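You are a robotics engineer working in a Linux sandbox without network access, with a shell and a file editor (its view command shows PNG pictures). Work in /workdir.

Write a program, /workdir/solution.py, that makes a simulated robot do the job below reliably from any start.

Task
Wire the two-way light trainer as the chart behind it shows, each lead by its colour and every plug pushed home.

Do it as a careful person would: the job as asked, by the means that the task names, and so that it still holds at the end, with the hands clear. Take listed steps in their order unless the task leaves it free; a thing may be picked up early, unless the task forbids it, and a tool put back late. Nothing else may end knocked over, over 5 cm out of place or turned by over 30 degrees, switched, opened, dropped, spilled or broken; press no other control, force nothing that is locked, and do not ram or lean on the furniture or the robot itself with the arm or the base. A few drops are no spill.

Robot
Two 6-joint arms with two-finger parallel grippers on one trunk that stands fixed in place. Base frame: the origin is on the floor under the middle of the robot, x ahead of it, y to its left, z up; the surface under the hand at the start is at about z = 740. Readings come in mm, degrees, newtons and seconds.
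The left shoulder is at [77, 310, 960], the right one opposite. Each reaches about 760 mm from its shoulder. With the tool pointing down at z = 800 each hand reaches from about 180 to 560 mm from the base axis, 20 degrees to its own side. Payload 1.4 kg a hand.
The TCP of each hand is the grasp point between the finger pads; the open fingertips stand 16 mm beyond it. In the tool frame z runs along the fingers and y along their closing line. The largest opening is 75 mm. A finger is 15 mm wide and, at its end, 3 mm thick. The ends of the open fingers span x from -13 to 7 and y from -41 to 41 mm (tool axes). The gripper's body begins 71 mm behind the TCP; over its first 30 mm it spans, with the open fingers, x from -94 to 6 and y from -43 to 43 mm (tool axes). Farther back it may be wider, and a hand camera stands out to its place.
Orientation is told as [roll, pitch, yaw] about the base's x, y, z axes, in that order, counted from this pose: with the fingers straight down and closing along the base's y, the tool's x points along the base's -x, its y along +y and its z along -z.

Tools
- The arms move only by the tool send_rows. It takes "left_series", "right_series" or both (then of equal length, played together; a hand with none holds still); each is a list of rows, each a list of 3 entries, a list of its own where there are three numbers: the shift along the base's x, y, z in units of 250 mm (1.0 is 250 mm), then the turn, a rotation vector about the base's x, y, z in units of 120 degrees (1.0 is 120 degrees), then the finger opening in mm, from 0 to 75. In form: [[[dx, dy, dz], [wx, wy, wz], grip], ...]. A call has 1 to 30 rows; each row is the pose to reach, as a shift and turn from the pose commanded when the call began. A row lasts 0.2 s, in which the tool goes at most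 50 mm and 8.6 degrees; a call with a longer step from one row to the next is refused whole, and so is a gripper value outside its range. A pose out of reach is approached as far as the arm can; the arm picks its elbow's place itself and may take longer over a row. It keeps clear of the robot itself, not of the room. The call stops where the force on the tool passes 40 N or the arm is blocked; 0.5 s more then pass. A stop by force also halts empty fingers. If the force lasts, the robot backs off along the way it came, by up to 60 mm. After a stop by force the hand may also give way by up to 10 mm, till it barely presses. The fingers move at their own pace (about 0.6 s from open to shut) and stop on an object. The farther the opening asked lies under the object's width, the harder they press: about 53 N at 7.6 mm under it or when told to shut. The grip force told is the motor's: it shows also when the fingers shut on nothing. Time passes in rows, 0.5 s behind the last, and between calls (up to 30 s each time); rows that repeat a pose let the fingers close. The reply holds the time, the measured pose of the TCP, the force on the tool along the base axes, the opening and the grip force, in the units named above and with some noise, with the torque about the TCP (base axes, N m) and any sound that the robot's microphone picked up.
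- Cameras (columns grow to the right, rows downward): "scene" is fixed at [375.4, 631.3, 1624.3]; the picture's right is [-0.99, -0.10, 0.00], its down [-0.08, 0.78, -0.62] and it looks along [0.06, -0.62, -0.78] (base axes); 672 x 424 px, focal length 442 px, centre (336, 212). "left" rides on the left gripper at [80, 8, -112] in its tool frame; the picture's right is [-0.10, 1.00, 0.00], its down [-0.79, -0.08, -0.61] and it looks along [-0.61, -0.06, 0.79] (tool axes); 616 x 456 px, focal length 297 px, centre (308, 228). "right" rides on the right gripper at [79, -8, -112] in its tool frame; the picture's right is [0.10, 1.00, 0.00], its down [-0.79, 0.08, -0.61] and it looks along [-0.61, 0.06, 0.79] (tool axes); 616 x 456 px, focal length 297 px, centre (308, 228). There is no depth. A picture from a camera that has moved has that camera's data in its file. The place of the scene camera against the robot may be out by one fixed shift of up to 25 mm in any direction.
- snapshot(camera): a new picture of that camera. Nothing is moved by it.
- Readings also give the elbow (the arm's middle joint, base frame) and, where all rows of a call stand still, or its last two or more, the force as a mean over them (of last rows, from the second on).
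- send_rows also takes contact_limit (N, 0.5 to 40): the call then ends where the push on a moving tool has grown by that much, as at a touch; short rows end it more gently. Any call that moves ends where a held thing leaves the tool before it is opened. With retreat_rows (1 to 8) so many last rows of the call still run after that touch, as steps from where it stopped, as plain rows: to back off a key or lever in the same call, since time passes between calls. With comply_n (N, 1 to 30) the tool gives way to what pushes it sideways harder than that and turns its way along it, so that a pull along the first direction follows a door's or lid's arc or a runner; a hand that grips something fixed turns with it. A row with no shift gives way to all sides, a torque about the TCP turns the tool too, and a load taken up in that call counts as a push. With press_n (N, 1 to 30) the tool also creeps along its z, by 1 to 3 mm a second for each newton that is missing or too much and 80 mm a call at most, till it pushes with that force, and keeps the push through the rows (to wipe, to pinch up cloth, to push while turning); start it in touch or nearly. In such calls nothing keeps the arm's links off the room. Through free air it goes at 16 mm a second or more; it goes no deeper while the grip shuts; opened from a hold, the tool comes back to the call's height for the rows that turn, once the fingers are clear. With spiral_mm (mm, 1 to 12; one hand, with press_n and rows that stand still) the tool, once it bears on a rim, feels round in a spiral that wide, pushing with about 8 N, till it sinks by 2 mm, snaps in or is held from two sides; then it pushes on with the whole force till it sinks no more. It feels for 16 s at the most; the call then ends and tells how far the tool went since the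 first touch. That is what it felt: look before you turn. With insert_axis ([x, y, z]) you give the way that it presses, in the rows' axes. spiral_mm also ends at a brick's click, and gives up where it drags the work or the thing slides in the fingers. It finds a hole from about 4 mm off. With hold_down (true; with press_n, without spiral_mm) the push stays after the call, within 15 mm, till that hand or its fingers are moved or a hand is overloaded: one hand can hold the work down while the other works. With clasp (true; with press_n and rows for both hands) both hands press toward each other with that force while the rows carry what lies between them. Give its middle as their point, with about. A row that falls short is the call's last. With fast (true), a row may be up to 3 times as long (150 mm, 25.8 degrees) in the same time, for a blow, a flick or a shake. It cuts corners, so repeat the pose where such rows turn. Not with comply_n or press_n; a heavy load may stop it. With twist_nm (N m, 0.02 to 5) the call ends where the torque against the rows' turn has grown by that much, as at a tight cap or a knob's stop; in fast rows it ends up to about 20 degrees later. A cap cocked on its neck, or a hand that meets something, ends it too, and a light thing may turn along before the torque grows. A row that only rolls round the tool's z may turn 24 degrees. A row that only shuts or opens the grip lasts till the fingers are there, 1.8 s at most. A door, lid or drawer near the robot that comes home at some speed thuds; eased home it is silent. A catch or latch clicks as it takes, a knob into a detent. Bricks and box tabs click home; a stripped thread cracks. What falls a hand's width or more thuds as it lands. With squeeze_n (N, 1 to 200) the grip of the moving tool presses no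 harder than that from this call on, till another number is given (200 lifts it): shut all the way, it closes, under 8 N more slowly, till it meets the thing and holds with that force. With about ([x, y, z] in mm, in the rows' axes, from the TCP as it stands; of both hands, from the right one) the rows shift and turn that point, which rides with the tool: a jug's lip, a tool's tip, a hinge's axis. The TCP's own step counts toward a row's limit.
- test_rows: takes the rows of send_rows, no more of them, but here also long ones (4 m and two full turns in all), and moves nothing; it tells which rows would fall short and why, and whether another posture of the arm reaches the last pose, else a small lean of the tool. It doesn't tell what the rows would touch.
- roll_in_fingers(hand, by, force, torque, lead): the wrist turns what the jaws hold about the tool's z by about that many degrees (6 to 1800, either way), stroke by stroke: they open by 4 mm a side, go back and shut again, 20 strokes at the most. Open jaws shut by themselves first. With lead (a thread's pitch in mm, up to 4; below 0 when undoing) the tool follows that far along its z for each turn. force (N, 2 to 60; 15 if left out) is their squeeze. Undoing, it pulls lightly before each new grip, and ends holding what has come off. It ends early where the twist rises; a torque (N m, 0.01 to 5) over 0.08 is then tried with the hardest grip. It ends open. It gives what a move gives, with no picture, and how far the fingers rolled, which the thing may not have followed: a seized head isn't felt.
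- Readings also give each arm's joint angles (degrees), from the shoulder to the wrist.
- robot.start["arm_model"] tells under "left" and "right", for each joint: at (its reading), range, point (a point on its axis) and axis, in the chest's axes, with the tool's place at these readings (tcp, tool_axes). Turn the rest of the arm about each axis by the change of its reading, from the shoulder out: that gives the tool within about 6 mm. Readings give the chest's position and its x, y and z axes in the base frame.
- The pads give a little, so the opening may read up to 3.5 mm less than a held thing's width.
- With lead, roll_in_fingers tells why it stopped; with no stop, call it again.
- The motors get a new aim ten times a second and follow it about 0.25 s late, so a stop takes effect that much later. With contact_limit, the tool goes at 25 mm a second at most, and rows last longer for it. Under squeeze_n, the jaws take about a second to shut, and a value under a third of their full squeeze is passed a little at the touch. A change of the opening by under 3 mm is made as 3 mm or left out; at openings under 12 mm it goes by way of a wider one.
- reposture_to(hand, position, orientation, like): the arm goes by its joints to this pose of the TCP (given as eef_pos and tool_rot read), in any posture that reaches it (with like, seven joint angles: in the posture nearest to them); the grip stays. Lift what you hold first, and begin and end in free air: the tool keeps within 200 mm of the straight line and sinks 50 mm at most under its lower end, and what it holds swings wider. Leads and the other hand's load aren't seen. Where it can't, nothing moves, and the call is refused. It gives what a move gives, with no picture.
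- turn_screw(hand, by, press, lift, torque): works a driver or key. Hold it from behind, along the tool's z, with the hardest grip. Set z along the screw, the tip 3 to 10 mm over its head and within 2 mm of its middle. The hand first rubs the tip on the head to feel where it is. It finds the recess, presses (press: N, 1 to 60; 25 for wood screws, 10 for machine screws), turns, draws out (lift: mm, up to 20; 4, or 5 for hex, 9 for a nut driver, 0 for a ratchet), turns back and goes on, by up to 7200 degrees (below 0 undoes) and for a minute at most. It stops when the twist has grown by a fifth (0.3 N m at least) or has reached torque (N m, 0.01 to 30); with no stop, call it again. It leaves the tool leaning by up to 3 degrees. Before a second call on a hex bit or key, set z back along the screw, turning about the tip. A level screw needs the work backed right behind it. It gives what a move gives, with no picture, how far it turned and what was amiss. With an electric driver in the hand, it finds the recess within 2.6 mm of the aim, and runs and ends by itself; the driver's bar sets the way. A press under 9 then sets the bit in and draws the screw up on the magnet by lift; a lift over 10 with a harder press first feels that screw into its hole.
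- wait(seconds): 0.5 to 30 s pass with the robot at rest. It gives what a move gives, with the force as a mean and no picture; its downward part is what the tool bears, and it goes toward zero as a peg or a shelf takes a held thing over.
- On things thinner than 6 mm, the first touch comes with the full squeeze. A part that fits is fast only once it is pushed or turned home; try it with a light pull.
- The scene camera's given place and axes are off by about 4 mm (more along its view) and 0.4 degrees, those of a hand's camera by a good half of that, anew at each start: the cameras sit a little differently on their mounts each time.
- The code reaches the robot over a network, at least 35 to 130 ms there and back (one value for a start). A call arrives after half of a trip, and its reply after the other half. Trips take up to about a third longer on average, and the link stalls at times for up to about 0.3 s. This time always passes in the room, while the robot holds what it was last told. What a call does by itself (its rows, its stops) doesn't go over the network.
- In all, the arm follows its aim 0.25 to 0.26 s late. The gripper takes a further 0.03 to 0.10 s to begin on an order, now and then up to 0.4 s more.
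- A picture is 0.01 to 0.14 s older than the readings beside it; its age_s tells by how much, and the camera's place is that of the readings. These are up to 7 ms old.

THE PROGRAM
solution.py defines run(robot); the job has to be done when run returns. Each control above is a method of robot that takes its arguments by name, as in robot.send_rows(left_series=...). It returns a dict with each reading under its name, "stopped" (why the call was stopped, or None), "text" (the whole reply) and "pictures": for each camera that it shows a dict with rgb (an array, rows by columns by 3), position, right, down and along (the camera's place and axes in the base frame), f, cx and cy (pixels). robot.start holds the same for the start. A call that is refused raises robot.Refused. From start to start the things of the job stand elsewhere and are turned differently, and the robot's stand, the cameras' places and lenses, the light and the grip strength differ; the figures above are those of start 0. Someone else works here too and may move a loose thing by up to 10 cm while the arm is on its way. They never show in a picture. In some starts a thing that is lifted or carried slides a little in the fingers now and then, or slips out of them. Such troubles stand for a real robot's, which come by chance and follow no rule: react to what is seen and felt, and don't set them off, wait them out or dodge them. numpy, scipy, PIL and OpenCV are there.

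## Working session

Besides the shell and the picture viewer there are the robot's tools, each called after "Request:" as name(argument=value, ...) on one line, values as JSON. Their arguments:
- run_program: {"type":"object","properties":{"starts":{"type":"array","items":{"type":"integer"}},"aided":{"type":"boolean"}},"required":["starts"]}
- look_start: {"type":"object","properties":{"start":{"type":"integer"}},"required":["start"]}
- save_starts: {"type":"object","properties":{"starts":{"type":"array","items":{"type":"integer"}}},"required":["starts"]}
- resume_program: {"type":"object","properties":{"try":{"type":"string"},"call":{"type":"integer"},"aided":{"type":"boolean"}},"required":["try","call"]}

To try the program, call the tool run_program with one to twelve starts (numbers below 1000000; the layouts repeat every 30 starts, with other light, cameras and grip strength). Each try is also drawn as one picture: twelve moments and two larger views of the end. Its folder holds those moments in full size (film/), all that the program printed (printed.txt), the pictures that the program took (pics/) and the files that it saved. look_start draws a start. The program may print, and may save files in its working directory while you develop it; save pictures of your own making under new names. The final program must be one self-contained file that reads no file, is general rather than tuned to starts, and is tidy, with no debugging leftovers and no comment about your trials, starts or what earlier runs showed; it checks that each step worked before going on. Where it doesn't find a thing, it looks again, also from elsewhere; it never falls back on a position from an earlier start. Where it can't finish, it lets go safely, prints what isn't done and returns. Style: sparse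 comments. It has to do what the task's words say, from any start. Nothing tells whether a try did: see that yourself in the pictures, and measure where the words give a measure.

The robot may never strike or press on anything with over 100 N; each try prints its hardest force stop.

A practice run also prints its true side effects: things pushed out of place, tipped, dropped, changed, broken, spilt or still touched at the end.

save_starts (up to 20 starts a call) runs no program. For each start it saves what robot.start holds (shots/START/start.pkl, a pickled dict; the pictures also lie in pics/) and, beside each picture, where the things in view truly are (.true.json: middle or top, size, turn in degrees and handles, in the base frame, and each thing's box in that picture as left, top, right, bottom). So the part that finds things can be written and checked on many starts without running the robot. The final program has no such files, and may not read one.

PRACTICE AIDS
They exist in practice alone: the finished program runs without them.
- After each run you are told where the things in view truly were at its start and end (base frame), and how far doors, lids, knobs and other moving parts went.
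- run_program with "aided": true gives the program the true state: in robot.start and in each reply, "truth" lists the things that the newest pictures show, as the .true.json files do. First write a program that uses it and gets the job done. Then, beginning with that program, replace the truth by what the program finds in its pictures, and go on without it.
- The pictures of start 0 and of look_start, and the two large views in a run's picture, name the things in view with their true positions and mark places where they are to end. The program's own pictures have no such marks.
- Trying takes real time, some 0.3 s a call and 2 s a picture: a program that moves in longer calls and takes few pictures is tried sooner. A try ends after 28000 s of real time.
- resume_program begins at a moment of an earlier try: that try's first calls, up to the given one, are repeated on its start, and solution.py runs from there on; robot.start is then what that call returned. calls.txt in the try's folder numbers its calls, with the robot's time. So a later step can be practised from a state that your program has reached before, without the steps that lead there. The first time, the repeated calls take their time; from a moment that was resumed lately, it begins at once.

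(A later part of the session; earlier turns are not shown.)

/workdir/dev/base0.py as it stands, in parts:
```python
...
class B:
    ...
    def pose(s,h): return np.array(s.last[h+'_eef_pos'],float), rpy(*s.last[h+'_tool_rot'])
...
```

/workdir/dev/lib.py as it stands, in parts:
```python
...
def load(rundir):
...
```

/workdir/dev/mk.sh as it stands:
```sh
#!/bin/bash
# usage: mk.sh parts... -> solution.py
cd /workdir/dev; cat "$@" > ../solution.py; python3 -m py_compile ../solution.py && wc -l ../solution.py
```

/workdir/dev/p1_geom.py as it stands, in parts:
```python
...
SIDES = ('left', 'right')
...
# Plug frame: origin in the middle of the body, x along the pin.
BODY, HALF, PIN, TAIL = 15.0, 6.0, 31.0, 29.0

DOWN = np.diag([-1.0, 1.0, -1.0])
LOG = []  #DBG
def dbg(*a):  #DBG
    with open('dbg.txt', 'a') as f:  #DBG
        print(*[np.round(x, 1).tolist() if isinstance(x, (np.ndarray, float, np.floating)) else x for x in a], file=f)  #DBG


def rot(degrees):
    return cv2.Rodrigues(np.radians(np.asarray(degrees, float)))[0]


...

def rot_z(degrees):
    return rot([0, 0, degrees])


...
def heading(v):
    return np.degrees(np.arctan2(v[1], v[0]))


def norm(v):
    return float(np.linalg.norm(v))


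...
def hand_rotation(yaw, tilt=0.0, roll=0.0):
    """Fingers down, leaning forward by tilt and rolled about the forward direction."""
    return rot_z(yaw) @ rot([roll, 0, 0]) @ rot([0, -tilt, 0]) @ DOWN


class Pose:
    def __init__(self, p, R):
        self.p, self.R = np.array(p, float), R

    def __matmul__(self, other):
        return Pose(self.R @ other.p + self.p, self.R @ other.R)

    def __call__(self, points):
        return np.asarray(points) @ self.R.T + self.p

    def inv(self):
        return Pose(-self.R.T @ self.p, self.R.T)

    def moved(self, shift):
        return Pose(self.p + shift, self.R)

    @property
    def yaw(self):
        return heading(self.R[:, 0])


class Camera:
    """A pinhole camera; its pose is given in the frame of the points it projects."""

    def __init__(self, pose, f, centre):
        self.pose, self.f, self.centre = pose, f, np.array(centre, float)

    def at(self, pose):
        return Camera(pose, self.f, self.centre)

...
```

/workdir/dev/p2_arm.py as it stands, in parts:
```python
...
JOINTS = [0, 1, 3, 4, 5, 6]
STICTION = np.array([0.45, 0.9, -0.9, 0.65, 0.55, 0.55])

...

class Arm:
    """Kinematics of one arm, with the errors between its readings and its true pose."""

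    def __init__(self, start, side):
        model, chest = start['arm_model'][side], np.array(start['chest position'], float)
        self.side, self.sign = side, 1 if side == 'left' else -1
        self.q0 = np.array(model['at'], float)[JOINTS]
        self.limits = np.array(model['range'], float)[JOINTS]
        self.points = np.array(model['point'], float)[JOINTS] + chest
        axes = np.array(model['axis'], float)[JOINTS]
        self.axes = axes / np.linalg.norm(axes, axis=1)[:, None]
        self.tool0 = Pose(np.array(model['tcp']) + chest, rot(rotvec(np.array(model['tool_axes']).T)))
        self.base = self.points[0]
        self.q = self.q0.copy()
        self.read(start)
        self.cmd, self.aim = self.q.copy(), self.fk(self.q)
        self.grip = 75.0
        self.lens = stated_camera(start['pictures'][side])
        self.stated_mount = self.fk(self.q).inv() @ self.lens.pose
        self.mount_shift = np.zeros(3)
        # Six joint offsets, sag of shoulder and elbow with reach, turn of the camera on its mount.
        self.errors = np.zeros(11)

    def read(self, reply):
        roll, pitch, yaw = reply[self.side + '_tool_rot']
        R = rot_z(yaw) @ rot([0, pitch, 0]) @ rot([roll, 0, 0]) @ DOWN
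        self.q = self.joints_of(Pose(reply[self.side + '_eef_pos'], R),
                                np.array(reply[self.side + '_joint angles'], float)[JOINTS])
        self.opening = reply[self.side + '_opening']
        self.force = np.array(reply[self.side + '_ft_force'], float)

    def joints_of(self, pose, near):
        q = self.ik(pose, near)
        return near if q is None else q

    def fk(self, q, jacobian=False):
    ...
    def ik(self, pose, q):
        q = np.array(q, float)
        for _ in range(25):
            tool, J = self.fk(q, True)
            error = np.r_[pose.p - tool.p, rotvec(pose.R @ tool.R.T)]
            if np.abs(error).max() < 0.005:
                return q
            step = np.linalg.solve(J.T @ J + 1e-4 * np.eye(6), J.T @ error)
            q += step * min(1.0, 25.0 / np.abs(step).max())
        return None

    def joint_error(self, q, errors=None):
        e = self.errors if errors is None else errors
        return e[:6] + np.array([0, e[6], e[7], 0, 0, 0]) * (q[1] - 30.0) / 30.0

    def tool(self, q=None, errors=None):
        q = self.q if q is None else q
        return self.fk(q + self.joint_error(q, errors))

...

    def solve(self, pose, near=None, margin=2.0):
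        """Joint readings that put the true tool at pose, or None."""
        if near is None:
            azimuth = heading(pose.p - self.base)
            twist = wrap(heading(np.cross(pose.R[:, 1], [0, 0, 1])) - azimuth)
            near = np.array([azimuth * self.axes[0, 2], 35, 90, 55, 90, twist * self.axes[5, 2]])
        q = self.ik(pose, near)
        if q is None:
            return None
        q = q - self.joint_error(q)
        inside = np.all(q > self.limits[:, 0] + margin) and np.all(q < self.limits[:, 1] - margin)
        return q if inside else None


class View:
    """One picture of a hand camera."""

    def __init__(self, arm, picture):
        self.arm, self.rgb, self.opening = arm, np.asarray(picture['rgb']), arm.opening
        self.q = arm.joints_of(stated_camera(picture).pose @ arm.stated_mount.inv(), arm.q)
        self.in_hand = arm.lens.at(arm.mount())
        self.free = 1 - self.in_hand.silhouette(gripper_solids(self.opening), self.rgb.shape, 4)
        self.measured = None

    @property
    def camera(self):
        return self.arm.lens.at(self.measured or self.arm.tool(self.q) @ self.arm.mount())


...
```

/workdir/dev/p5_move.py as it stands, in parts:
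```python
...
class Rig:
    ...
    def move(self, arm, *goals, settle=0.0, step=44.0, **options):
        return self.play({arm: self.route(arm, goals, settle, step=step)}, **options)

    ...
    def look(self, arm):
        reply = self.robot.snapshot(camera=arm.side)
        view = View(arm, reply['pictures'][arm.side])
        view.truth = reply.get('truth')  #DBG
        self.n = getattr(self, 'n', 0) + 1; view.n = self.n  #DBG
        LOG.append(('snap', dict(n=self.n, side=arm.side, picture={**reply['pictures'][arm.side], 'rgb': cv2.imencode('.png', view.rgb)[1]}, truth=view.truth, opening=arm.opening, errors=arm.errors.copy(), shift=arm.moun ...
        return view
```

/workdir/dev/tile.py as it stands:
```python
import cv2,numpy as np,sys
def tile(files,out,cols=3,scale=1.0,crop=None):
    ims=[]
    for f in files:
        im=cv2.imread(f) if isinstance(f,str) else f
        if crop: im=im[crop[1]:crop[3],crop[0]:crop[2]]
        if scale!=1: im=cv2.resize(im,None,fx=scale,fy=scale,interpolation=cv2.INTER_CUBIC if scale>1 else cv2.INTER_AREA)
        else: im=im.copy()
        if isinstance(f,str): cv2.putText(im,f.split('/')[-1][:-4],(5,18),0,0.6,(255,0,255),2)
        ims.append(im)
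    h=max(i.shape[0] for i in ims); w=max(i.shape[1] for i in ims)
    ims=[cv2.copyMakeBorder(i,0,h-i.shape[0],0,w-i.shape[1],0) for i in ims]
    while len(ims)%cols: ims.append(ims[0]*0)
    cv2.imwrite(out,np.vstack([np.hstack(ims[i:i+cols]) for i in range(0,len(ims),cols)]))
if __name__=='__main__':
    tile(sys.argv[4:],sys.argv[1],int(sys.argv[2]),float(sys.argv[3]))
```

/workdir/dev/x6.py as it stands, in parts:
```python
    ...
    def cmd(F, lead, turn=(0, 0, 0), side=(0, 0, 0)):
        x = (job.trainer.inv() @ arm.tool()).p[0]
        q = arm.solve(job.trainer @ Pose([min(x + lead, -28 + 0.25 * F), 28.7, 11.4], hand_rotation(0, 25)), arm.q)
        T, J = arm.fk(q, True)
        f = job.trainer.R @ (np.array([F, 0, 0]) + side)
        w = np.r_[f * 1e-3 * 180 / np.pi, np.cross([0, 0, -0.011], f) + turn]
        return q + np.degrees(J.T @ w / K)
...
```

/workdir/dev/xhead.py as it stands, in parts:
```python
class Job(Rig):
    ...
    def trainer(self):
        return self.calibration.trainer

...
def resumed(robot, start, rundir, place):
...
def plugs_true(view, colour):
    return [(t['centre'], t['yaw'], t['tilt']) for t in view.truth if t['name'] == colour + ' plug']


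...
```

View /workdir/dev/t.png

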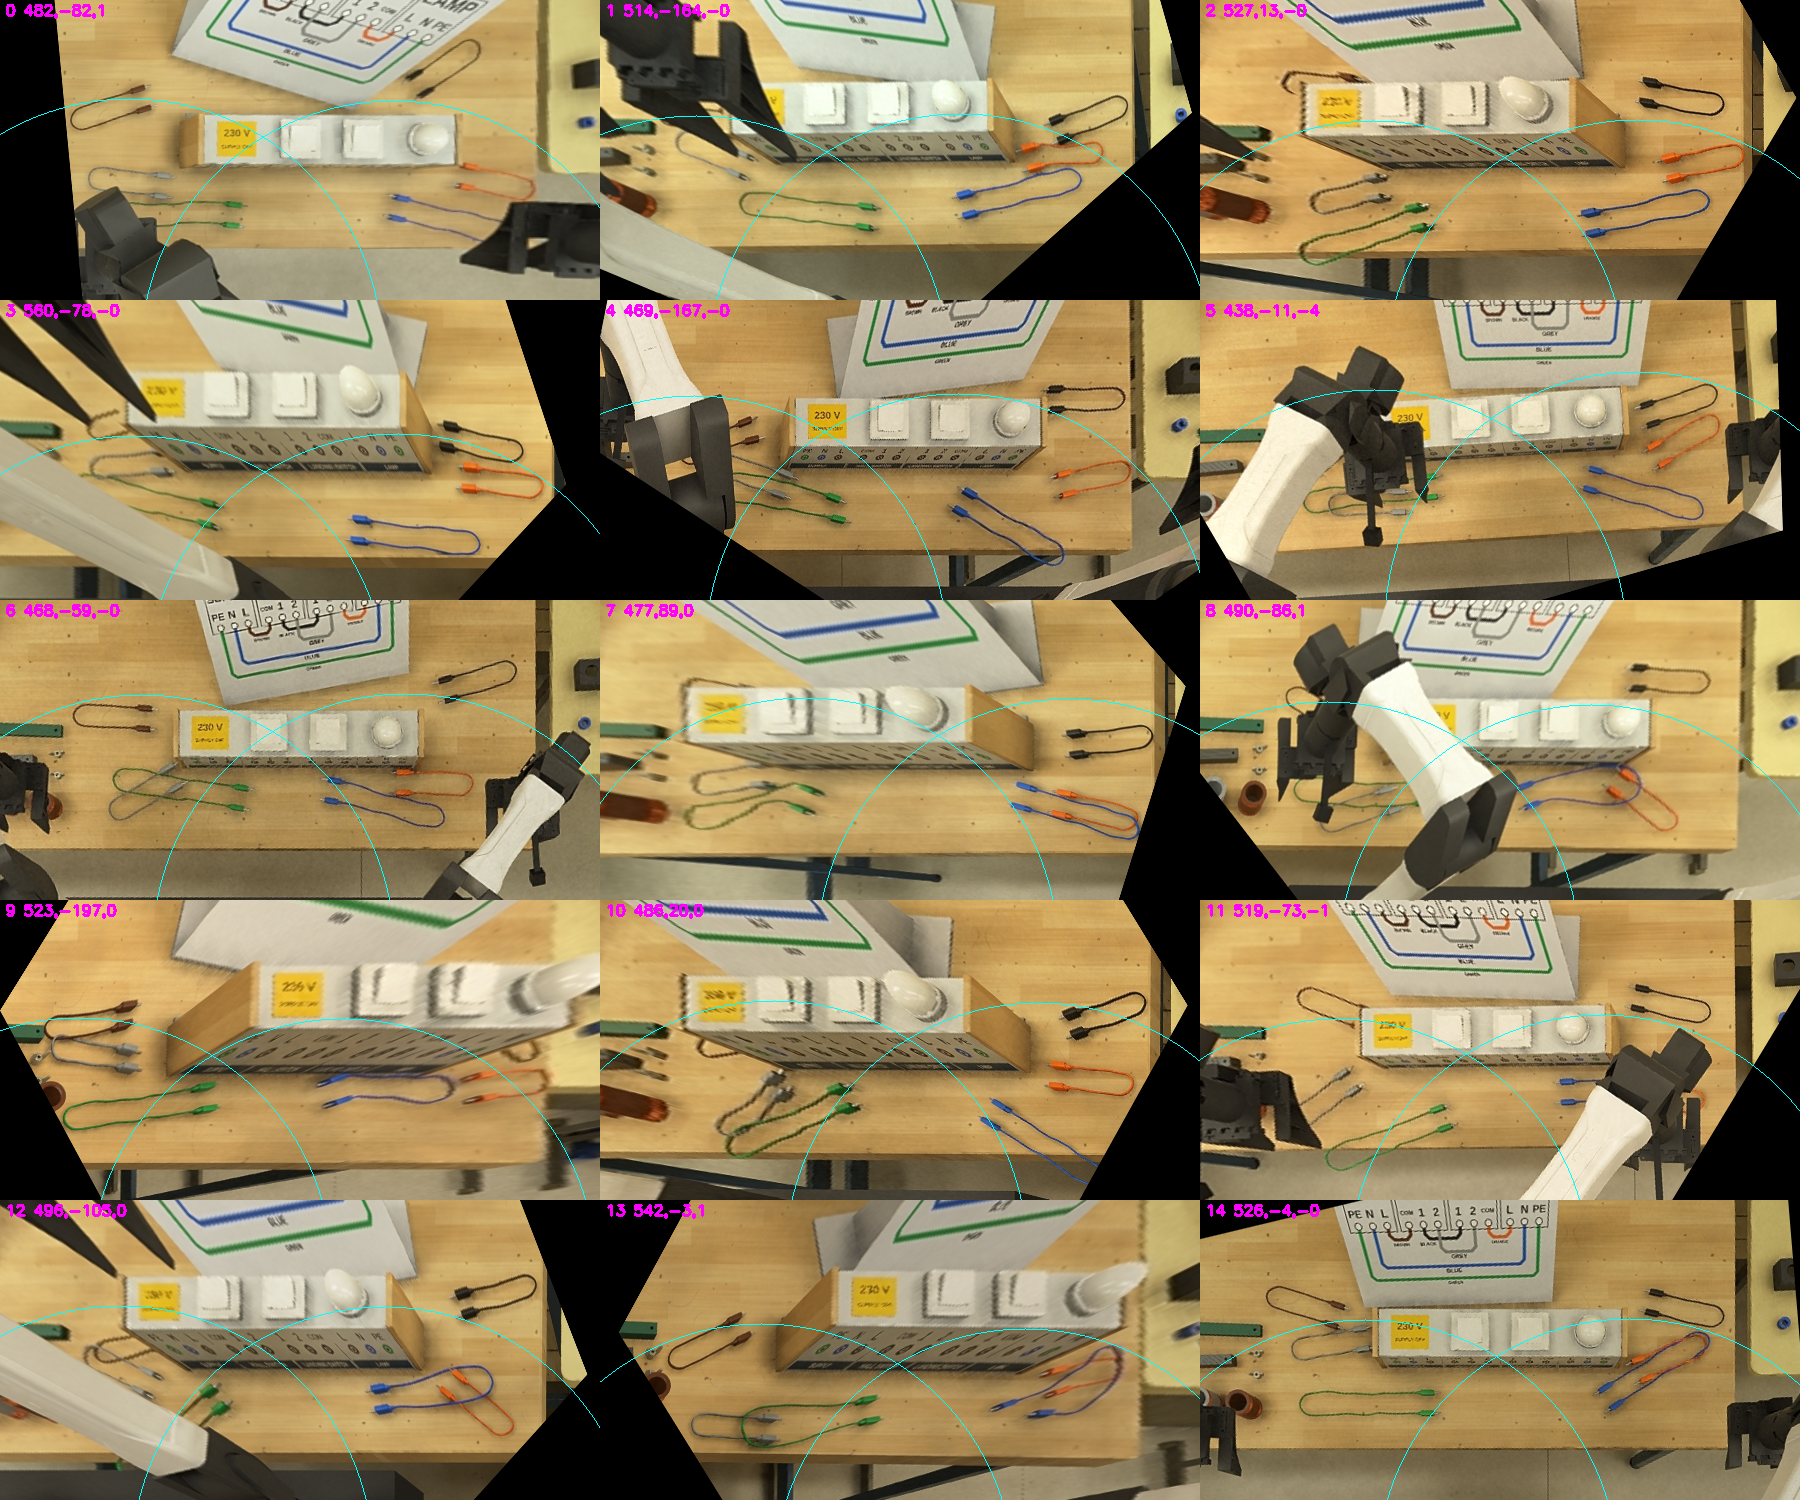

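View /workdir/dev/t2.png

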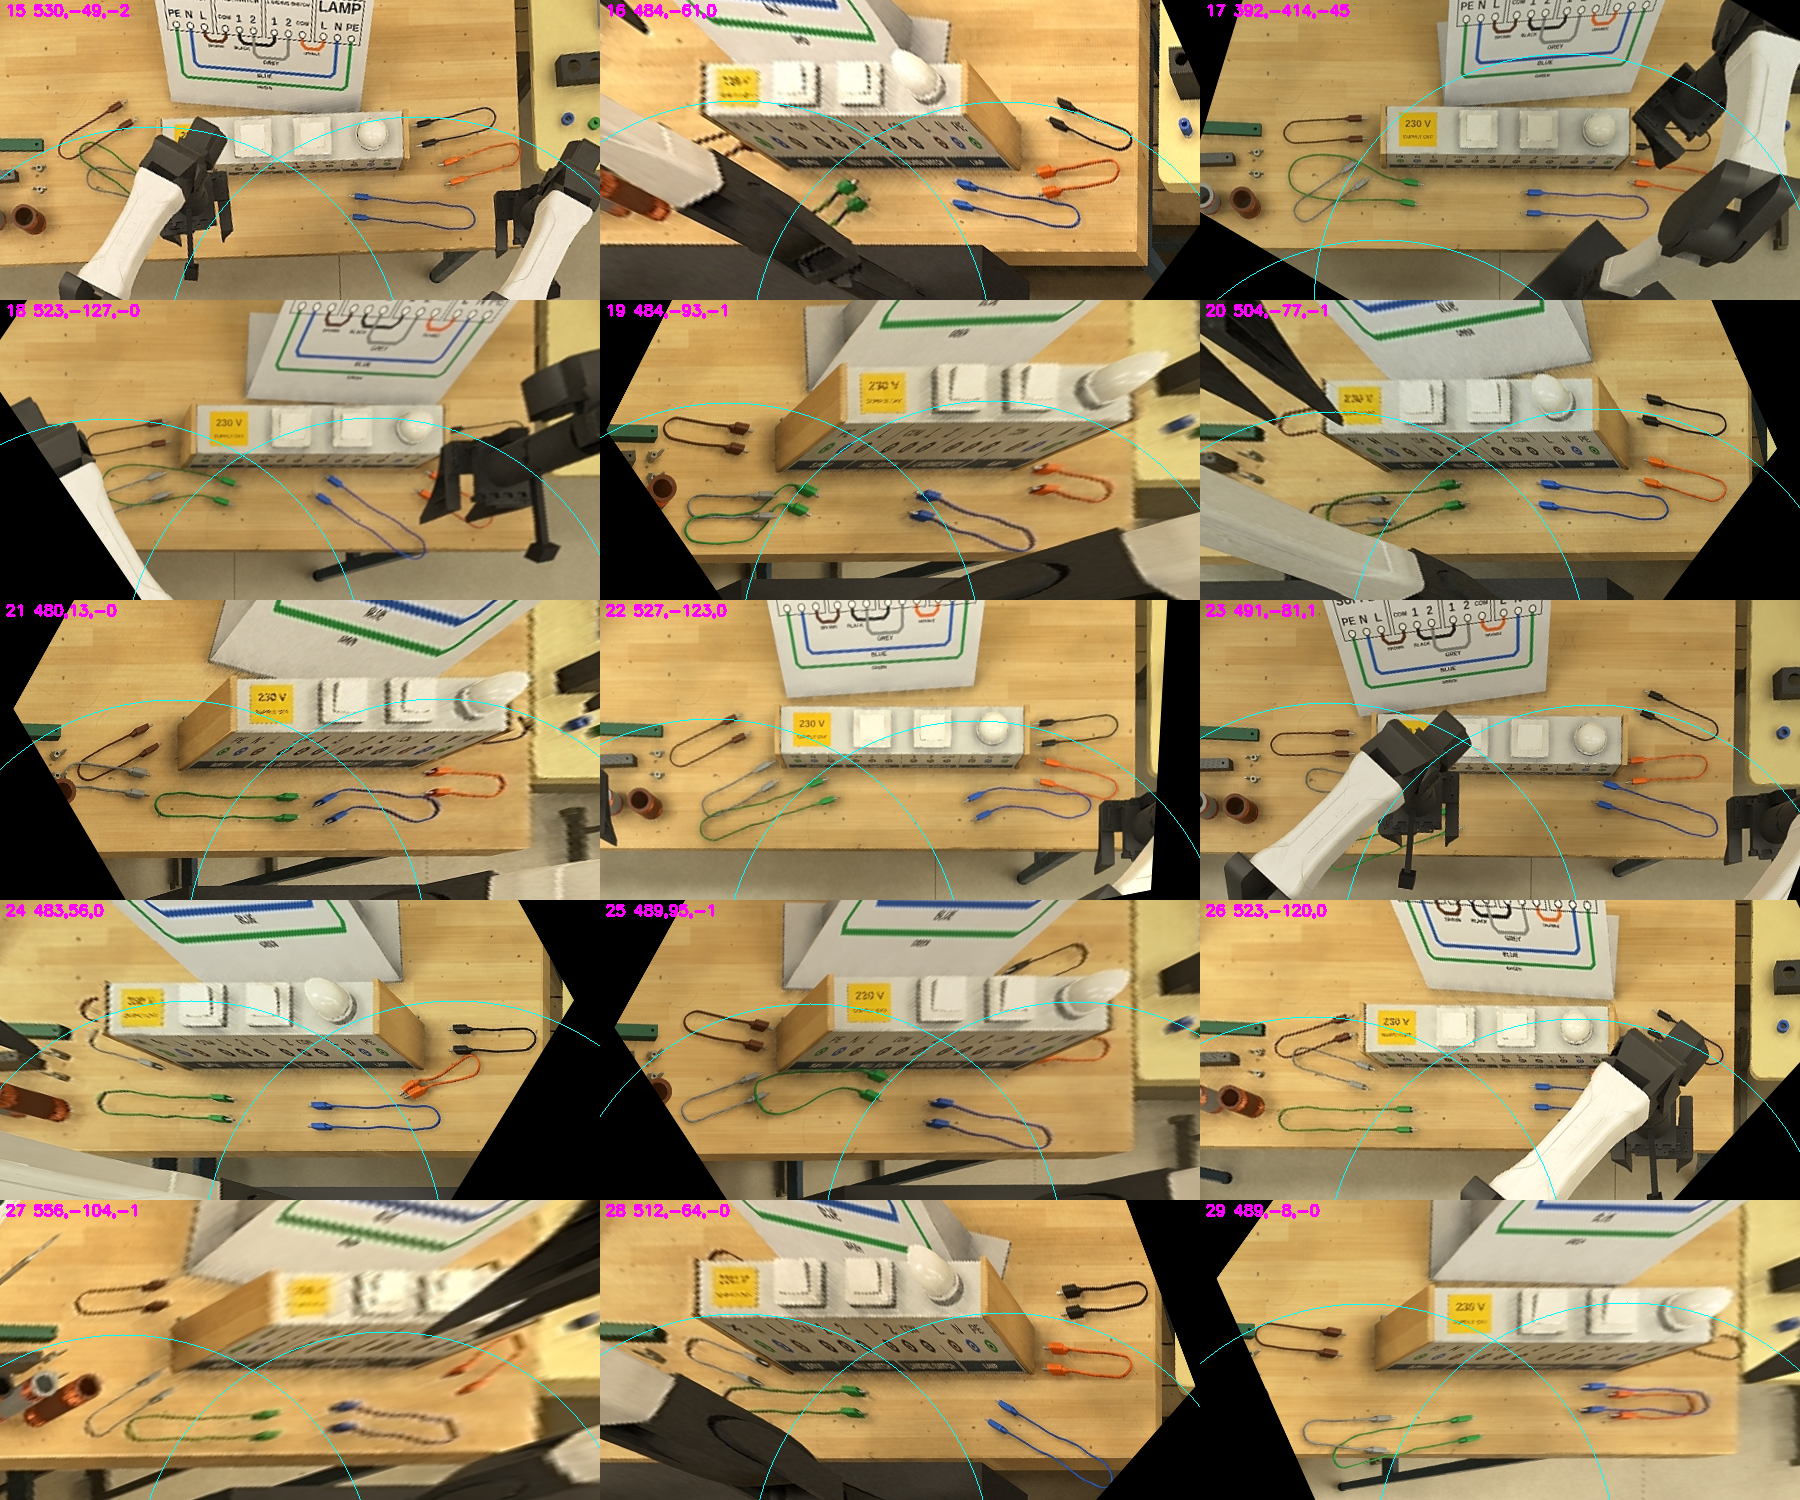

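```bash
cd /workdir/dev; cat > x7.py <<'EOF'


def experiment(robot):
    job = resumed(robot, 0, '007_start0', [464.7, -77.2, 780.0, -0.9])
    arm = job.arms[0]
    arm.cmd = arm.q + [0, .55, -.38, .25, -.17, 0]; arm.aim = arm.fk(arm.cmd)
    S = np.abs(STICTION)
    K = np.array([80, 80, 80, 12, 11, 11.0])
    def where():
        t = job.trainer.inv() @ arm.tool()
        return t.p - [-40.5, 28.6, 11.3]
    def goal(p):
        return arm.solve(job.trainer @ Pose(np.array(p) + [-40.5, 28.6, 11.3], hand_rotation(0, 25)), arm.q)
    def nudge(p, F=0):
        q = goal(p); d = q - arm.q
        T, J = arm.fk(q, True); f = job.trainer.R[:, 0] * F
        job.move(arm, q + 0.8 * S * np.clip(d / 0.15, -1, 1) + np.degrees(J.T @ np.r_[f * 1e-3 * 180 / np.pi, np.cross([0, 0, -0.011], f)] / K))
        LOG.append(('nudge', dict(q=q, d=d, got=arm.q.copy(), cmd=arm.cmd.copy(), F=F, p=p), {}))
        return where()
    for dy, dz in ((2, 0), (3, 0), (4.5, 0), (-3, 0), (-4.5, 0), (0, 2), (0, 3), (0, 4.5), (0, -3), (0, -4.5), (7, 0)):
        out = [nudge([x, dy, dz]) for x in (-9, -6, -3, 0, 3)]
        out += [nudge([4, dy, dz], 3)]
        dbg(dy, dz, '|', *out, plugs_true(job.look(arm), 'grey')[1:])
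        nudge([-1, dy, dz]); nudge([-10, dy, dz])
EOF
./mk.sh p[1-5]_*.py xhead.py x7.py
```

```text
753 ../solution.py
```

Request:
resume_program(try="007_start0", call=57, aided=true)

```text
start 0: the program ran to its end; ended at 179 s after 100 calls; force stops 0; side effects: tw grey lead b is still touched; picture: runs/013_start0/film.png
truly, at the start (base frame, mm): brown patch lead middle [591.0, 377.0, 743.0]; brown plug middle [645.0, 285.0, 746.0], turned -162.0 degrees; brown plug middle [601.0, 272.0, 746.0], turned -162.0 degrees; black patch lead middle [707.0, -410.0, 743.0]; black plug middle [631.0, -336.0, 746.0], turned 33.0 degrees; black plug middle [670.0, -311.0, 746.0], turned 33.0 degrees; grey patch lead middle [441.0, 335.0, 743.0]; grey plug middle [451.0, 230.0, 746.0], turned 173.0 degrees; grey plug middle [405.0, 235.0, 746.0], turned 173.0 degrees; orange patch lead middle [432.0, -529.0, 743.0]; orange plug middle [429.0, -424.0, 746.0], turned -11.0 degrees; orange plug middle [474.0, -432.0, 746.0], turned -11.0 degrees; blue patch lead middle [347.0, -427.0, 742.0]; blue plug middle [360.0, -273.0, 746.0], turned -13.0 degrees; blue plug middle [404.0, -283.0, 746.0], turned -13.0 degrees; green patch lead middle [366.0, 242.0, 742.0]
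truly, at the end (base frame, mm): brown patch lead middle [591.0, 377.0, 743.0]; brown plug middle [645.0, 285.0, 746.0], turned -162.0 degrees; brown plug middle [601.0, 272.0, 746.0], turned -162.0 degrees; black patch lead middle [707.0, -410.0, 743.0]; black plug middle [631.0, -336.0, 746.0], turned 33.0 degrees; black plug middle [670.0, -311.0, 746.0], turned 33.0 degrees; grey patch lead middle [345.0, 54.0, 753.0]; grey plug middle [411.0, 187.0, 746.0], turned -39.0 degrees; grey plug middle [439.0, -33.0, 775.0], turned -90.0 degrees; orange patch lead middle [432.0, -529.0, 743.0]; orange plug middle [429.0, -424.0, 746.0], turned -11.0 degrees; orange plug middle [474.0, -432.0, 746.0], turned -11.0 degrees; blue patch lead middle [347.0, -427.0, 742.0]; blue plug middle [360.0, -273.0, 746.0], turned -13.0 degrees; blue plug middle [404.0, -283.0, 746.0], turned -13.0 degrees; green patch lead middle [365.0, 241.0, 742.0]
```

```bash
cd /workdir; cat runs/013*/dbg.txt | cut -c1-400
```

```text
2 0 | [-7.9, 1.3, 0.4] [-3.1, -0.0, 2.7] [-2.1, 2.0, 0.9] [0.8, -0.5, 0.3] [2.3, 0.8, 0.2] [4.7, 1.2, -0.2] [([451.0, -43.0, 780.0], -91.0, 90)]
3 0 | [-9.4, 6.1, -1.4] [-6.4, 2.8, 1.2] [-1.1, 2.2, 1.5] [-0.9, 2.7, 1.3] [0.1, 1.7, 0.6] [2.5, 1.4, 0.3] [([449.0, -43.0, 780.0], -91.0, 90)]
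4.5 0 | [-9.6, 6.5, -4.2] [-5.0, 5.2, -0.2] [-1.0, 3.3, 2.5] [-0.8, 5.2, -1.2] [-0.5, 6.0, -1.1] [0.8, 6.2, -0.5] [([447.0, -38.0, 779.0], -91.0, 89)]
-3 0 | [-7.6, -2.2, 1.5] [-4.4, -2.9, 0.9] [-1.7, -3.6, 1.4] [-0.8, -2.8, 1.0] [-0.1, -2.5, 0.3] [1.0, -2.0, 1.1] [([447.0, -46.0, 781.0], -91.0, 89)]
-4.5 0 | [-4.5, -3.9, 2.4] [-3.2, -3.6, 3.2] [-1.4, -4.6, 2.4] [-0.5, -4.4, 1.1] [-0.1, -4.1, 0.2] [1.1, -4.0, 0.7] [([447.0, -48.0, 781.0], -91.0, 89)]
0 2 | [-10.1, 2.0, -4.1] [-4.6, 1.4, 0.7] [-0.8, -2.7, 5.9] [-0.8, -0.8, 3.5] [0.8, 0.2, 0.8] [4.3, 1.0, 0.6] [([451.0, -43.0, 780.0], -91.0, 90)]
0 3 | [-9.6, 2.5, -0.1] [-5.7, 0.5, 3.0] [-1.8, 1.0, 5.6] [-0.7, -0.2, 4.4] [-0.4, -0.8, 3.1] [0.8, 0.3, 2.9] [([447.0, -44.0, 783.0], -91.0, 90)]
0 4.5 | [-7.8, 2.7, 2.7] [-6.6, 1.3, 4.3] [-0.7, -0.4, 7.0] [-0.6, -0.2, 6.4] [-0.2, 0.2, 5.9] [0.7, 0.9, 5.7] [([447.0, -43.0, 786.0], -91.0, 90)]
0 -3 | [-9.9, 0.8, -3.1] [-3.8, -0.3, -2.2] [-1.2, -1.9, -1.5] [0.1, -0.4, -1.4] [0.6, -0.7, -0.4] [2.5, 1.2, -0.4] [([449.0, -43.0, 780.0], -91.0, 90)]
0 -4.5 | [-10.2, 2.2, -6.6] [-3.7, 0.0, -0.4] [-0.1, -0.4, -1.9] [0.0, -0.2, -2.3] [0.3, 0.3, -1.7] [1.4, 0.6, -1.6] [([448.0, -43.0, 779.0], -91.0, 90)]
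7 0 | [-9.2, 8.5, -4.3] [-4.0, 8.6, -1.0] [-2.1, 5.7, 2.8] [-0.2, 7.2, 0.4] [-0.3, 7.1, -0.3] [0.7, 7.8, 0.1] [([447.0, -36.0, 780.0], -91.0, 90)]
```

```bash
cd /workdir/dev; cat > an15.py <<'EOF'
from lib import *
L=[e for t,e,k in pickle.load(open('/workdir/runs/013_start0/log.pkl','rb')) if t=='nudge']
W=500;H=420; ims=[]
for j in range(6):
    im=np.full((H,W,3),255,np.uint8); sc=55
    P=lambda x,y:(int(W/2+x*sc),int(H/2-y*sc*1.0))
    for g in range(-4,5):
        cv2.line(im,P(g,-4),P(g,4),(220,220,220)); cv2.line(im,P(-5,g),P(5,g),(220,220,220))
    cv2.line(im,P(-4,-4),P(4,4),(200,200,255))
    for i,e in enumerate(L):
        free=e['p'][0]<=-3 and i%8!=6
        if not free: continue
        q0=e['q']-e['d']; cv2.circle(im,P((e['cmd']-q0)[j],(e['got']-q0)[j]),3,[(255,0,0),(0,160,0),(0,0,255),0,0,0,0,(0,0,0)][i%8],-1)
    cv2.putText(im,f'j{j+1}',(5,20),0,0.7,(0,0,0),2); ims.append(im)
tile(ims,'t.png',3)
EOF
python3 an15.py
```

```text
(no output)
```

View /workdir/dev/t.png

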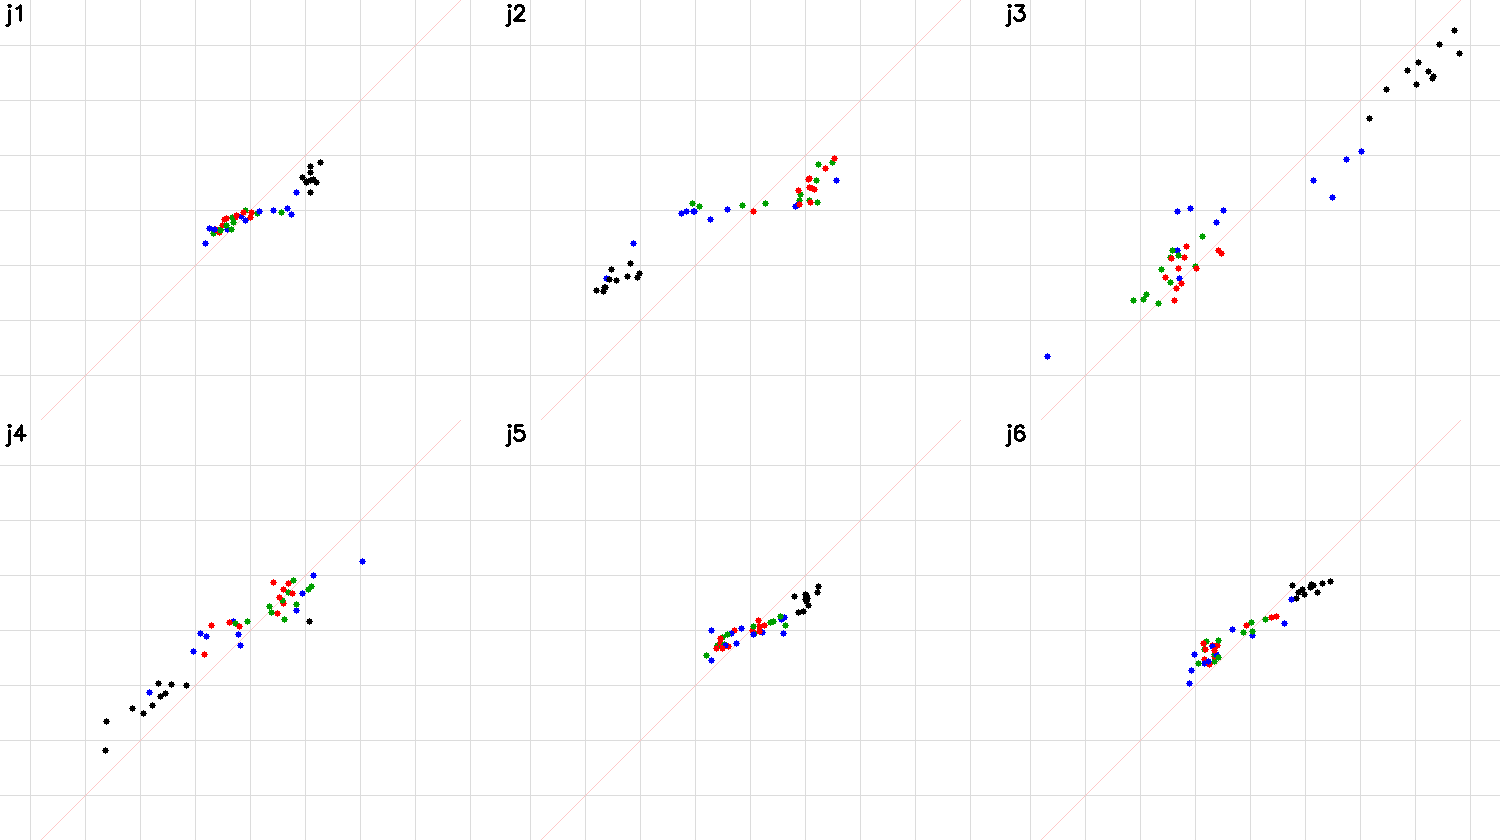

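```bash
cd /workdir/dev; mkdir -p old; cp p[1-5]_*.py old/; python3 - <<'EOF'
s=open('p1_geom.py').read()
s=s.replace("BODY, HALF, PIN, TAIL = 15.0, 6.0, 31.0, 29.0","BODY, HALF, PIN, TAIL = 15.0, 6.0, 31.0, 25.0\nHOME = 14.3")
s=s.replace('''def rot_z(degrees):
    return rot([0, 0, degrees])
''','''def about(axis, degrees):
    angle = np.radians(degrees)
    i, j = (axis + 1) % 3, (axis + 2) % 3
    R = np.zeros(np.shape(angle) + (3, 3))
    R[..., axis, axis] = 1
    R[..., i, i] = R[..., j, j] = np.cos(angle)
    R[..., j, i], R[..., i, j] = np.sin(angle), -np.sin(angle)
    return R


def rot_z(degrees):
    return about(2, degrees)
''')
s=s.replace("return np.degrees(np.arctan2(v[1], v[0]))","return np.degrees(np.arctan2(v[..., 1], v[..., 0]))")
s=s.replace("return float(np.linalg.norm(v))","return np.linalg.norm(v, axis=-1)")
s=s.replace("return rot_z(yaw) @ rot([roll, 0, 0]) @ rot([0, -tilt, 0]) @ DOWN","return rot_z(yaw) @ about(0, roll) @ about(1, -tilt) @ DOWN")
a=s.index('class Pose:'); b=s.index('class Camera:')
s=s[:a]+'''class Pose:
    """One rigid pose, or an array of them."""

    def __init__(self, p, R=np.eye(3)):
        self.p, self.R = np.array(p, float), R

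    def __matmul__(self, other):
        return Pose((self.R @ other.p[..., None])[..., 0] + self.p, self.R @ other.R)

    def __call__(self, points):
        return np.asarray(points) @ self.R.swapaxes(-1, -2) + (self.p if self.p.ndim == 1 else self.p[..., None, :])

    def __getitem__(self, index):
        return Pose(self.p[index], self.R[index])

    def inv(self):
        back = self.R.swapaxes(-1, -2)
        return Pose(-(back @ self.p[..., None])[..., 0], back)

    def moved(self, shift):
        return Pose(self.p + shift, self.R)

    @property
    def yaw(self):
        return heading(self.R[..., 0])


'''+s[b:]
open('p1_geom.py','w').write(s)

s=open('p2_arm.py').read()
s=s.replace("STICTION = np.array([0.45, 0.9, -0.9, 0.65, 0.55, 0.55])","STICTION = np.array([0.45, 0.9, 0.9, 0.65, 0.55, 0.55])\nSTIFFNESS = np.array([80.0, 80.0, 80.0, 12.0, 11.0, 11.0])")
s=s.replace('''        self.base = self.points[0]
''','''        self.base = self.points[0]
        self.measure_links()
''')
s=s.replace('''    def read(self, reply):
        roll, pitch, yaw = reply[self.side + '_tool_rot']
        R = rot_z(yaw) @ rot([0, pitch, 0]) @ rot([roll, 0, 0]) @ DOWN
''','''    def measure_links(self):
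        tool, _, points = self.chain(np.array([0.0, 0, 90, 90, 90, 0]))
        wrist = np.r_[points[5, :2], points[4, 2]]
        self.wrist, self.drop = tool.inv()(wrist), points[3, 2] - wrist[2]
        self.shoulder = (points[1] - self.base)[[2, 0]]
        self.links = np.diff(points[1:4, [2, 0]], axis=0)

    def read(self, reply):
        roll, pitch, yaw = reply[self.side + '_tool_rot']
        R = rot_z(yaw) @ about(1, pitch) @ about(0, roll) @ DOWN
''')
a=s.index('    def fk('); b=s.index('    def ik(')
s=s[:a]+'''    def chain(self, q):
        R, t, axes, points = np.eye(3), np.zeros(3), [], []
        for axis, point, angle in zip(self.axes, self.points, q - self.q0):
            axes.append(R @ axis)
            points.append(R @ point + t)
            R = R @ rot(axis * angle)
            t = points[-1] - R @ point
        return Pose(t, R) @ self.tool0, np.array(axes), np.array(points)

    def fk(self, q):
        return self.chain(q)[0]

'''+s[b:]
s=s.replace('''            tool, J = self.fk(q, True)
''','''            tool, axes, points = self.chain(q)
            J = np.vstack([np.radians(np.cross(axes, tool.p - points)).T, axes.T])
''')
s=s.replace("return e[:6] + np.array([0, e[6], e[7], 0, 0, 0]) * (q[1] - 30.0) / 30.0","return e[:6] + np.array([0, e[6], e[7], 0, 0, 0]) * (q[..., 1:2] - 30.0) / 30.0")
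a=s.index('    def solve('); b=s.index('class View:')
s=s[:a]+'''    def posture(self, pose):
        """Joint readings, in closed form, that put the true tool at each pose."""
        wrist = pose.p + pose.R @ self.wrist - self.base
        azimuth = heading(wrist)
        M = rot_z(-azimuth) @ pose.R @ DOWN
        pitch = np.arctan2(M[..., 0, 2], M[..., 2, 2])
        span = np.stack([wrist[..., 2] + self.drop * np.cos(pitch),
                         norm(wrist[..., :2]) + self.drop * np.sin(pitch)], -1) - self.shoulder
        (a, b), (upper, fore) = norm(self.links), heading(self.links)
        bend = np.arccos(np.clip((norm(span) ** 2 - a * a - b * b) / (2 * a * b), -1, 1))
        q1 = heading(span) - np.degrees(np.arctan2(b * np.sin(bend), a + b * np.cos(bend))) - upper
        q2 = 90 + np.degrees(bend) - (fore - upper)
        q = np.stack([-azimuth, q1, q2, 180 + np.degrees(pitch) - q1 - q2,
                      90 - np.degrees(np.arcsin(np.clip(M[..., 1, 2], -1, 1))),
                      np.degrees(np.arctan2(M[..., 1, 0], M[..., 1, 1]))], -1)
        return q - self.joint_error(q)

    def leeway(self, pose):
        """Degrees left to the nearest joint limit, with the elbow kept bent and the wrist off the trunk."""
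        q = self.posture(pose)
        low, high = np.maximum(self.limits[:, 0] + 2, [-110, -25, 24, -90, 30, -180]), self.limits[:, 1] - 2
        return np.minimum(q - low, np.minimum(high, [110, 110, 150, 90, 150, 180]) - q).min(-1)

    def solve(self, pose):
        q = self.posture(pose)
        if self.leeway(pose) < -1:
            raise Setback('a pose is out of reach')
        q = self.joints_of(pose, q + self.joint_error(q))
        return q - self.joint_error(q)

    def give(self, q, force, point, torque=np.zeros(3)):
        """How far the soft joints must be aimed beyond q to exert a force at a point."""
        _, axes, points = self.chain(q)
        return np.degrees((axes * (np.cross(point - points, force) / 1000 + torque)).sum(1) / STIFFNESS)


'''+s[b:]
s=s.replace("class Arm:\n","class Setback(Exception):\n    \"\"\"A step did not work and has to be begun again.\"\"\"\n\n\nclass Arm:\n")
open('p2_arm.py','w').write(s)
EOF
cat > t_ik.py <<'EOF'
from lib import *
np.set_printoptions(precision=2)
rng=np.random.default_rng(0)
for s in (0,17):
  st=pickle.load(open(f'/workdir/shots/{s}/start.pkl','rb'))
  for side in SIDES:
    a=Arm(st,side); print(a.wrist,a.drop,a.shoulder,a.links,a.limits[0])
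    Q=rng.uniform([-60,0,30,0,60,-110],[60,70,120,80,120,110],(200,6)); P=[a.fk(q) for q in Q]
    P=Pose([p.p for p in P],np.array([p.R for p in P])); print(np.abs(a.posture(P)-Q).max(0))
EOF
python3 t_ik.py
```

```text
[ -43.94   -0.02 -166.26] 74.05995202882036 [40.9 20. ] [[263.95  -0.01]
 [ 60.06 245.03]] [-148.  173.]
[0.01 0.02 0.04 0.02 0.01 0.01]
[ -44.03   -0.03 -166.27] 74.03591264233842 [40.9  19.95] [[263.99   0.  ]
 [ 60.02 245.  ]] [-148.  173.]
[119.1    0.04   0.08   0.05  59.62 218.73]
[ -44.02    0.03 -166.32] 73.98720950017423 [40.9 20. ] [[264.     0.03]
 [ 60.01 244.94]] [-148.  173.]
[0.   0.06 0.11 0.06 0.01 0.01]
[ -44.01   -0.02 -166.33] 74.00365818268483 [40.9  19.98] [[263.98  -0.03]
 [ 60.05 245.06]] [-148.  173.]
[118.57   0.02   0.03   0.02  59.93 219.85]
```

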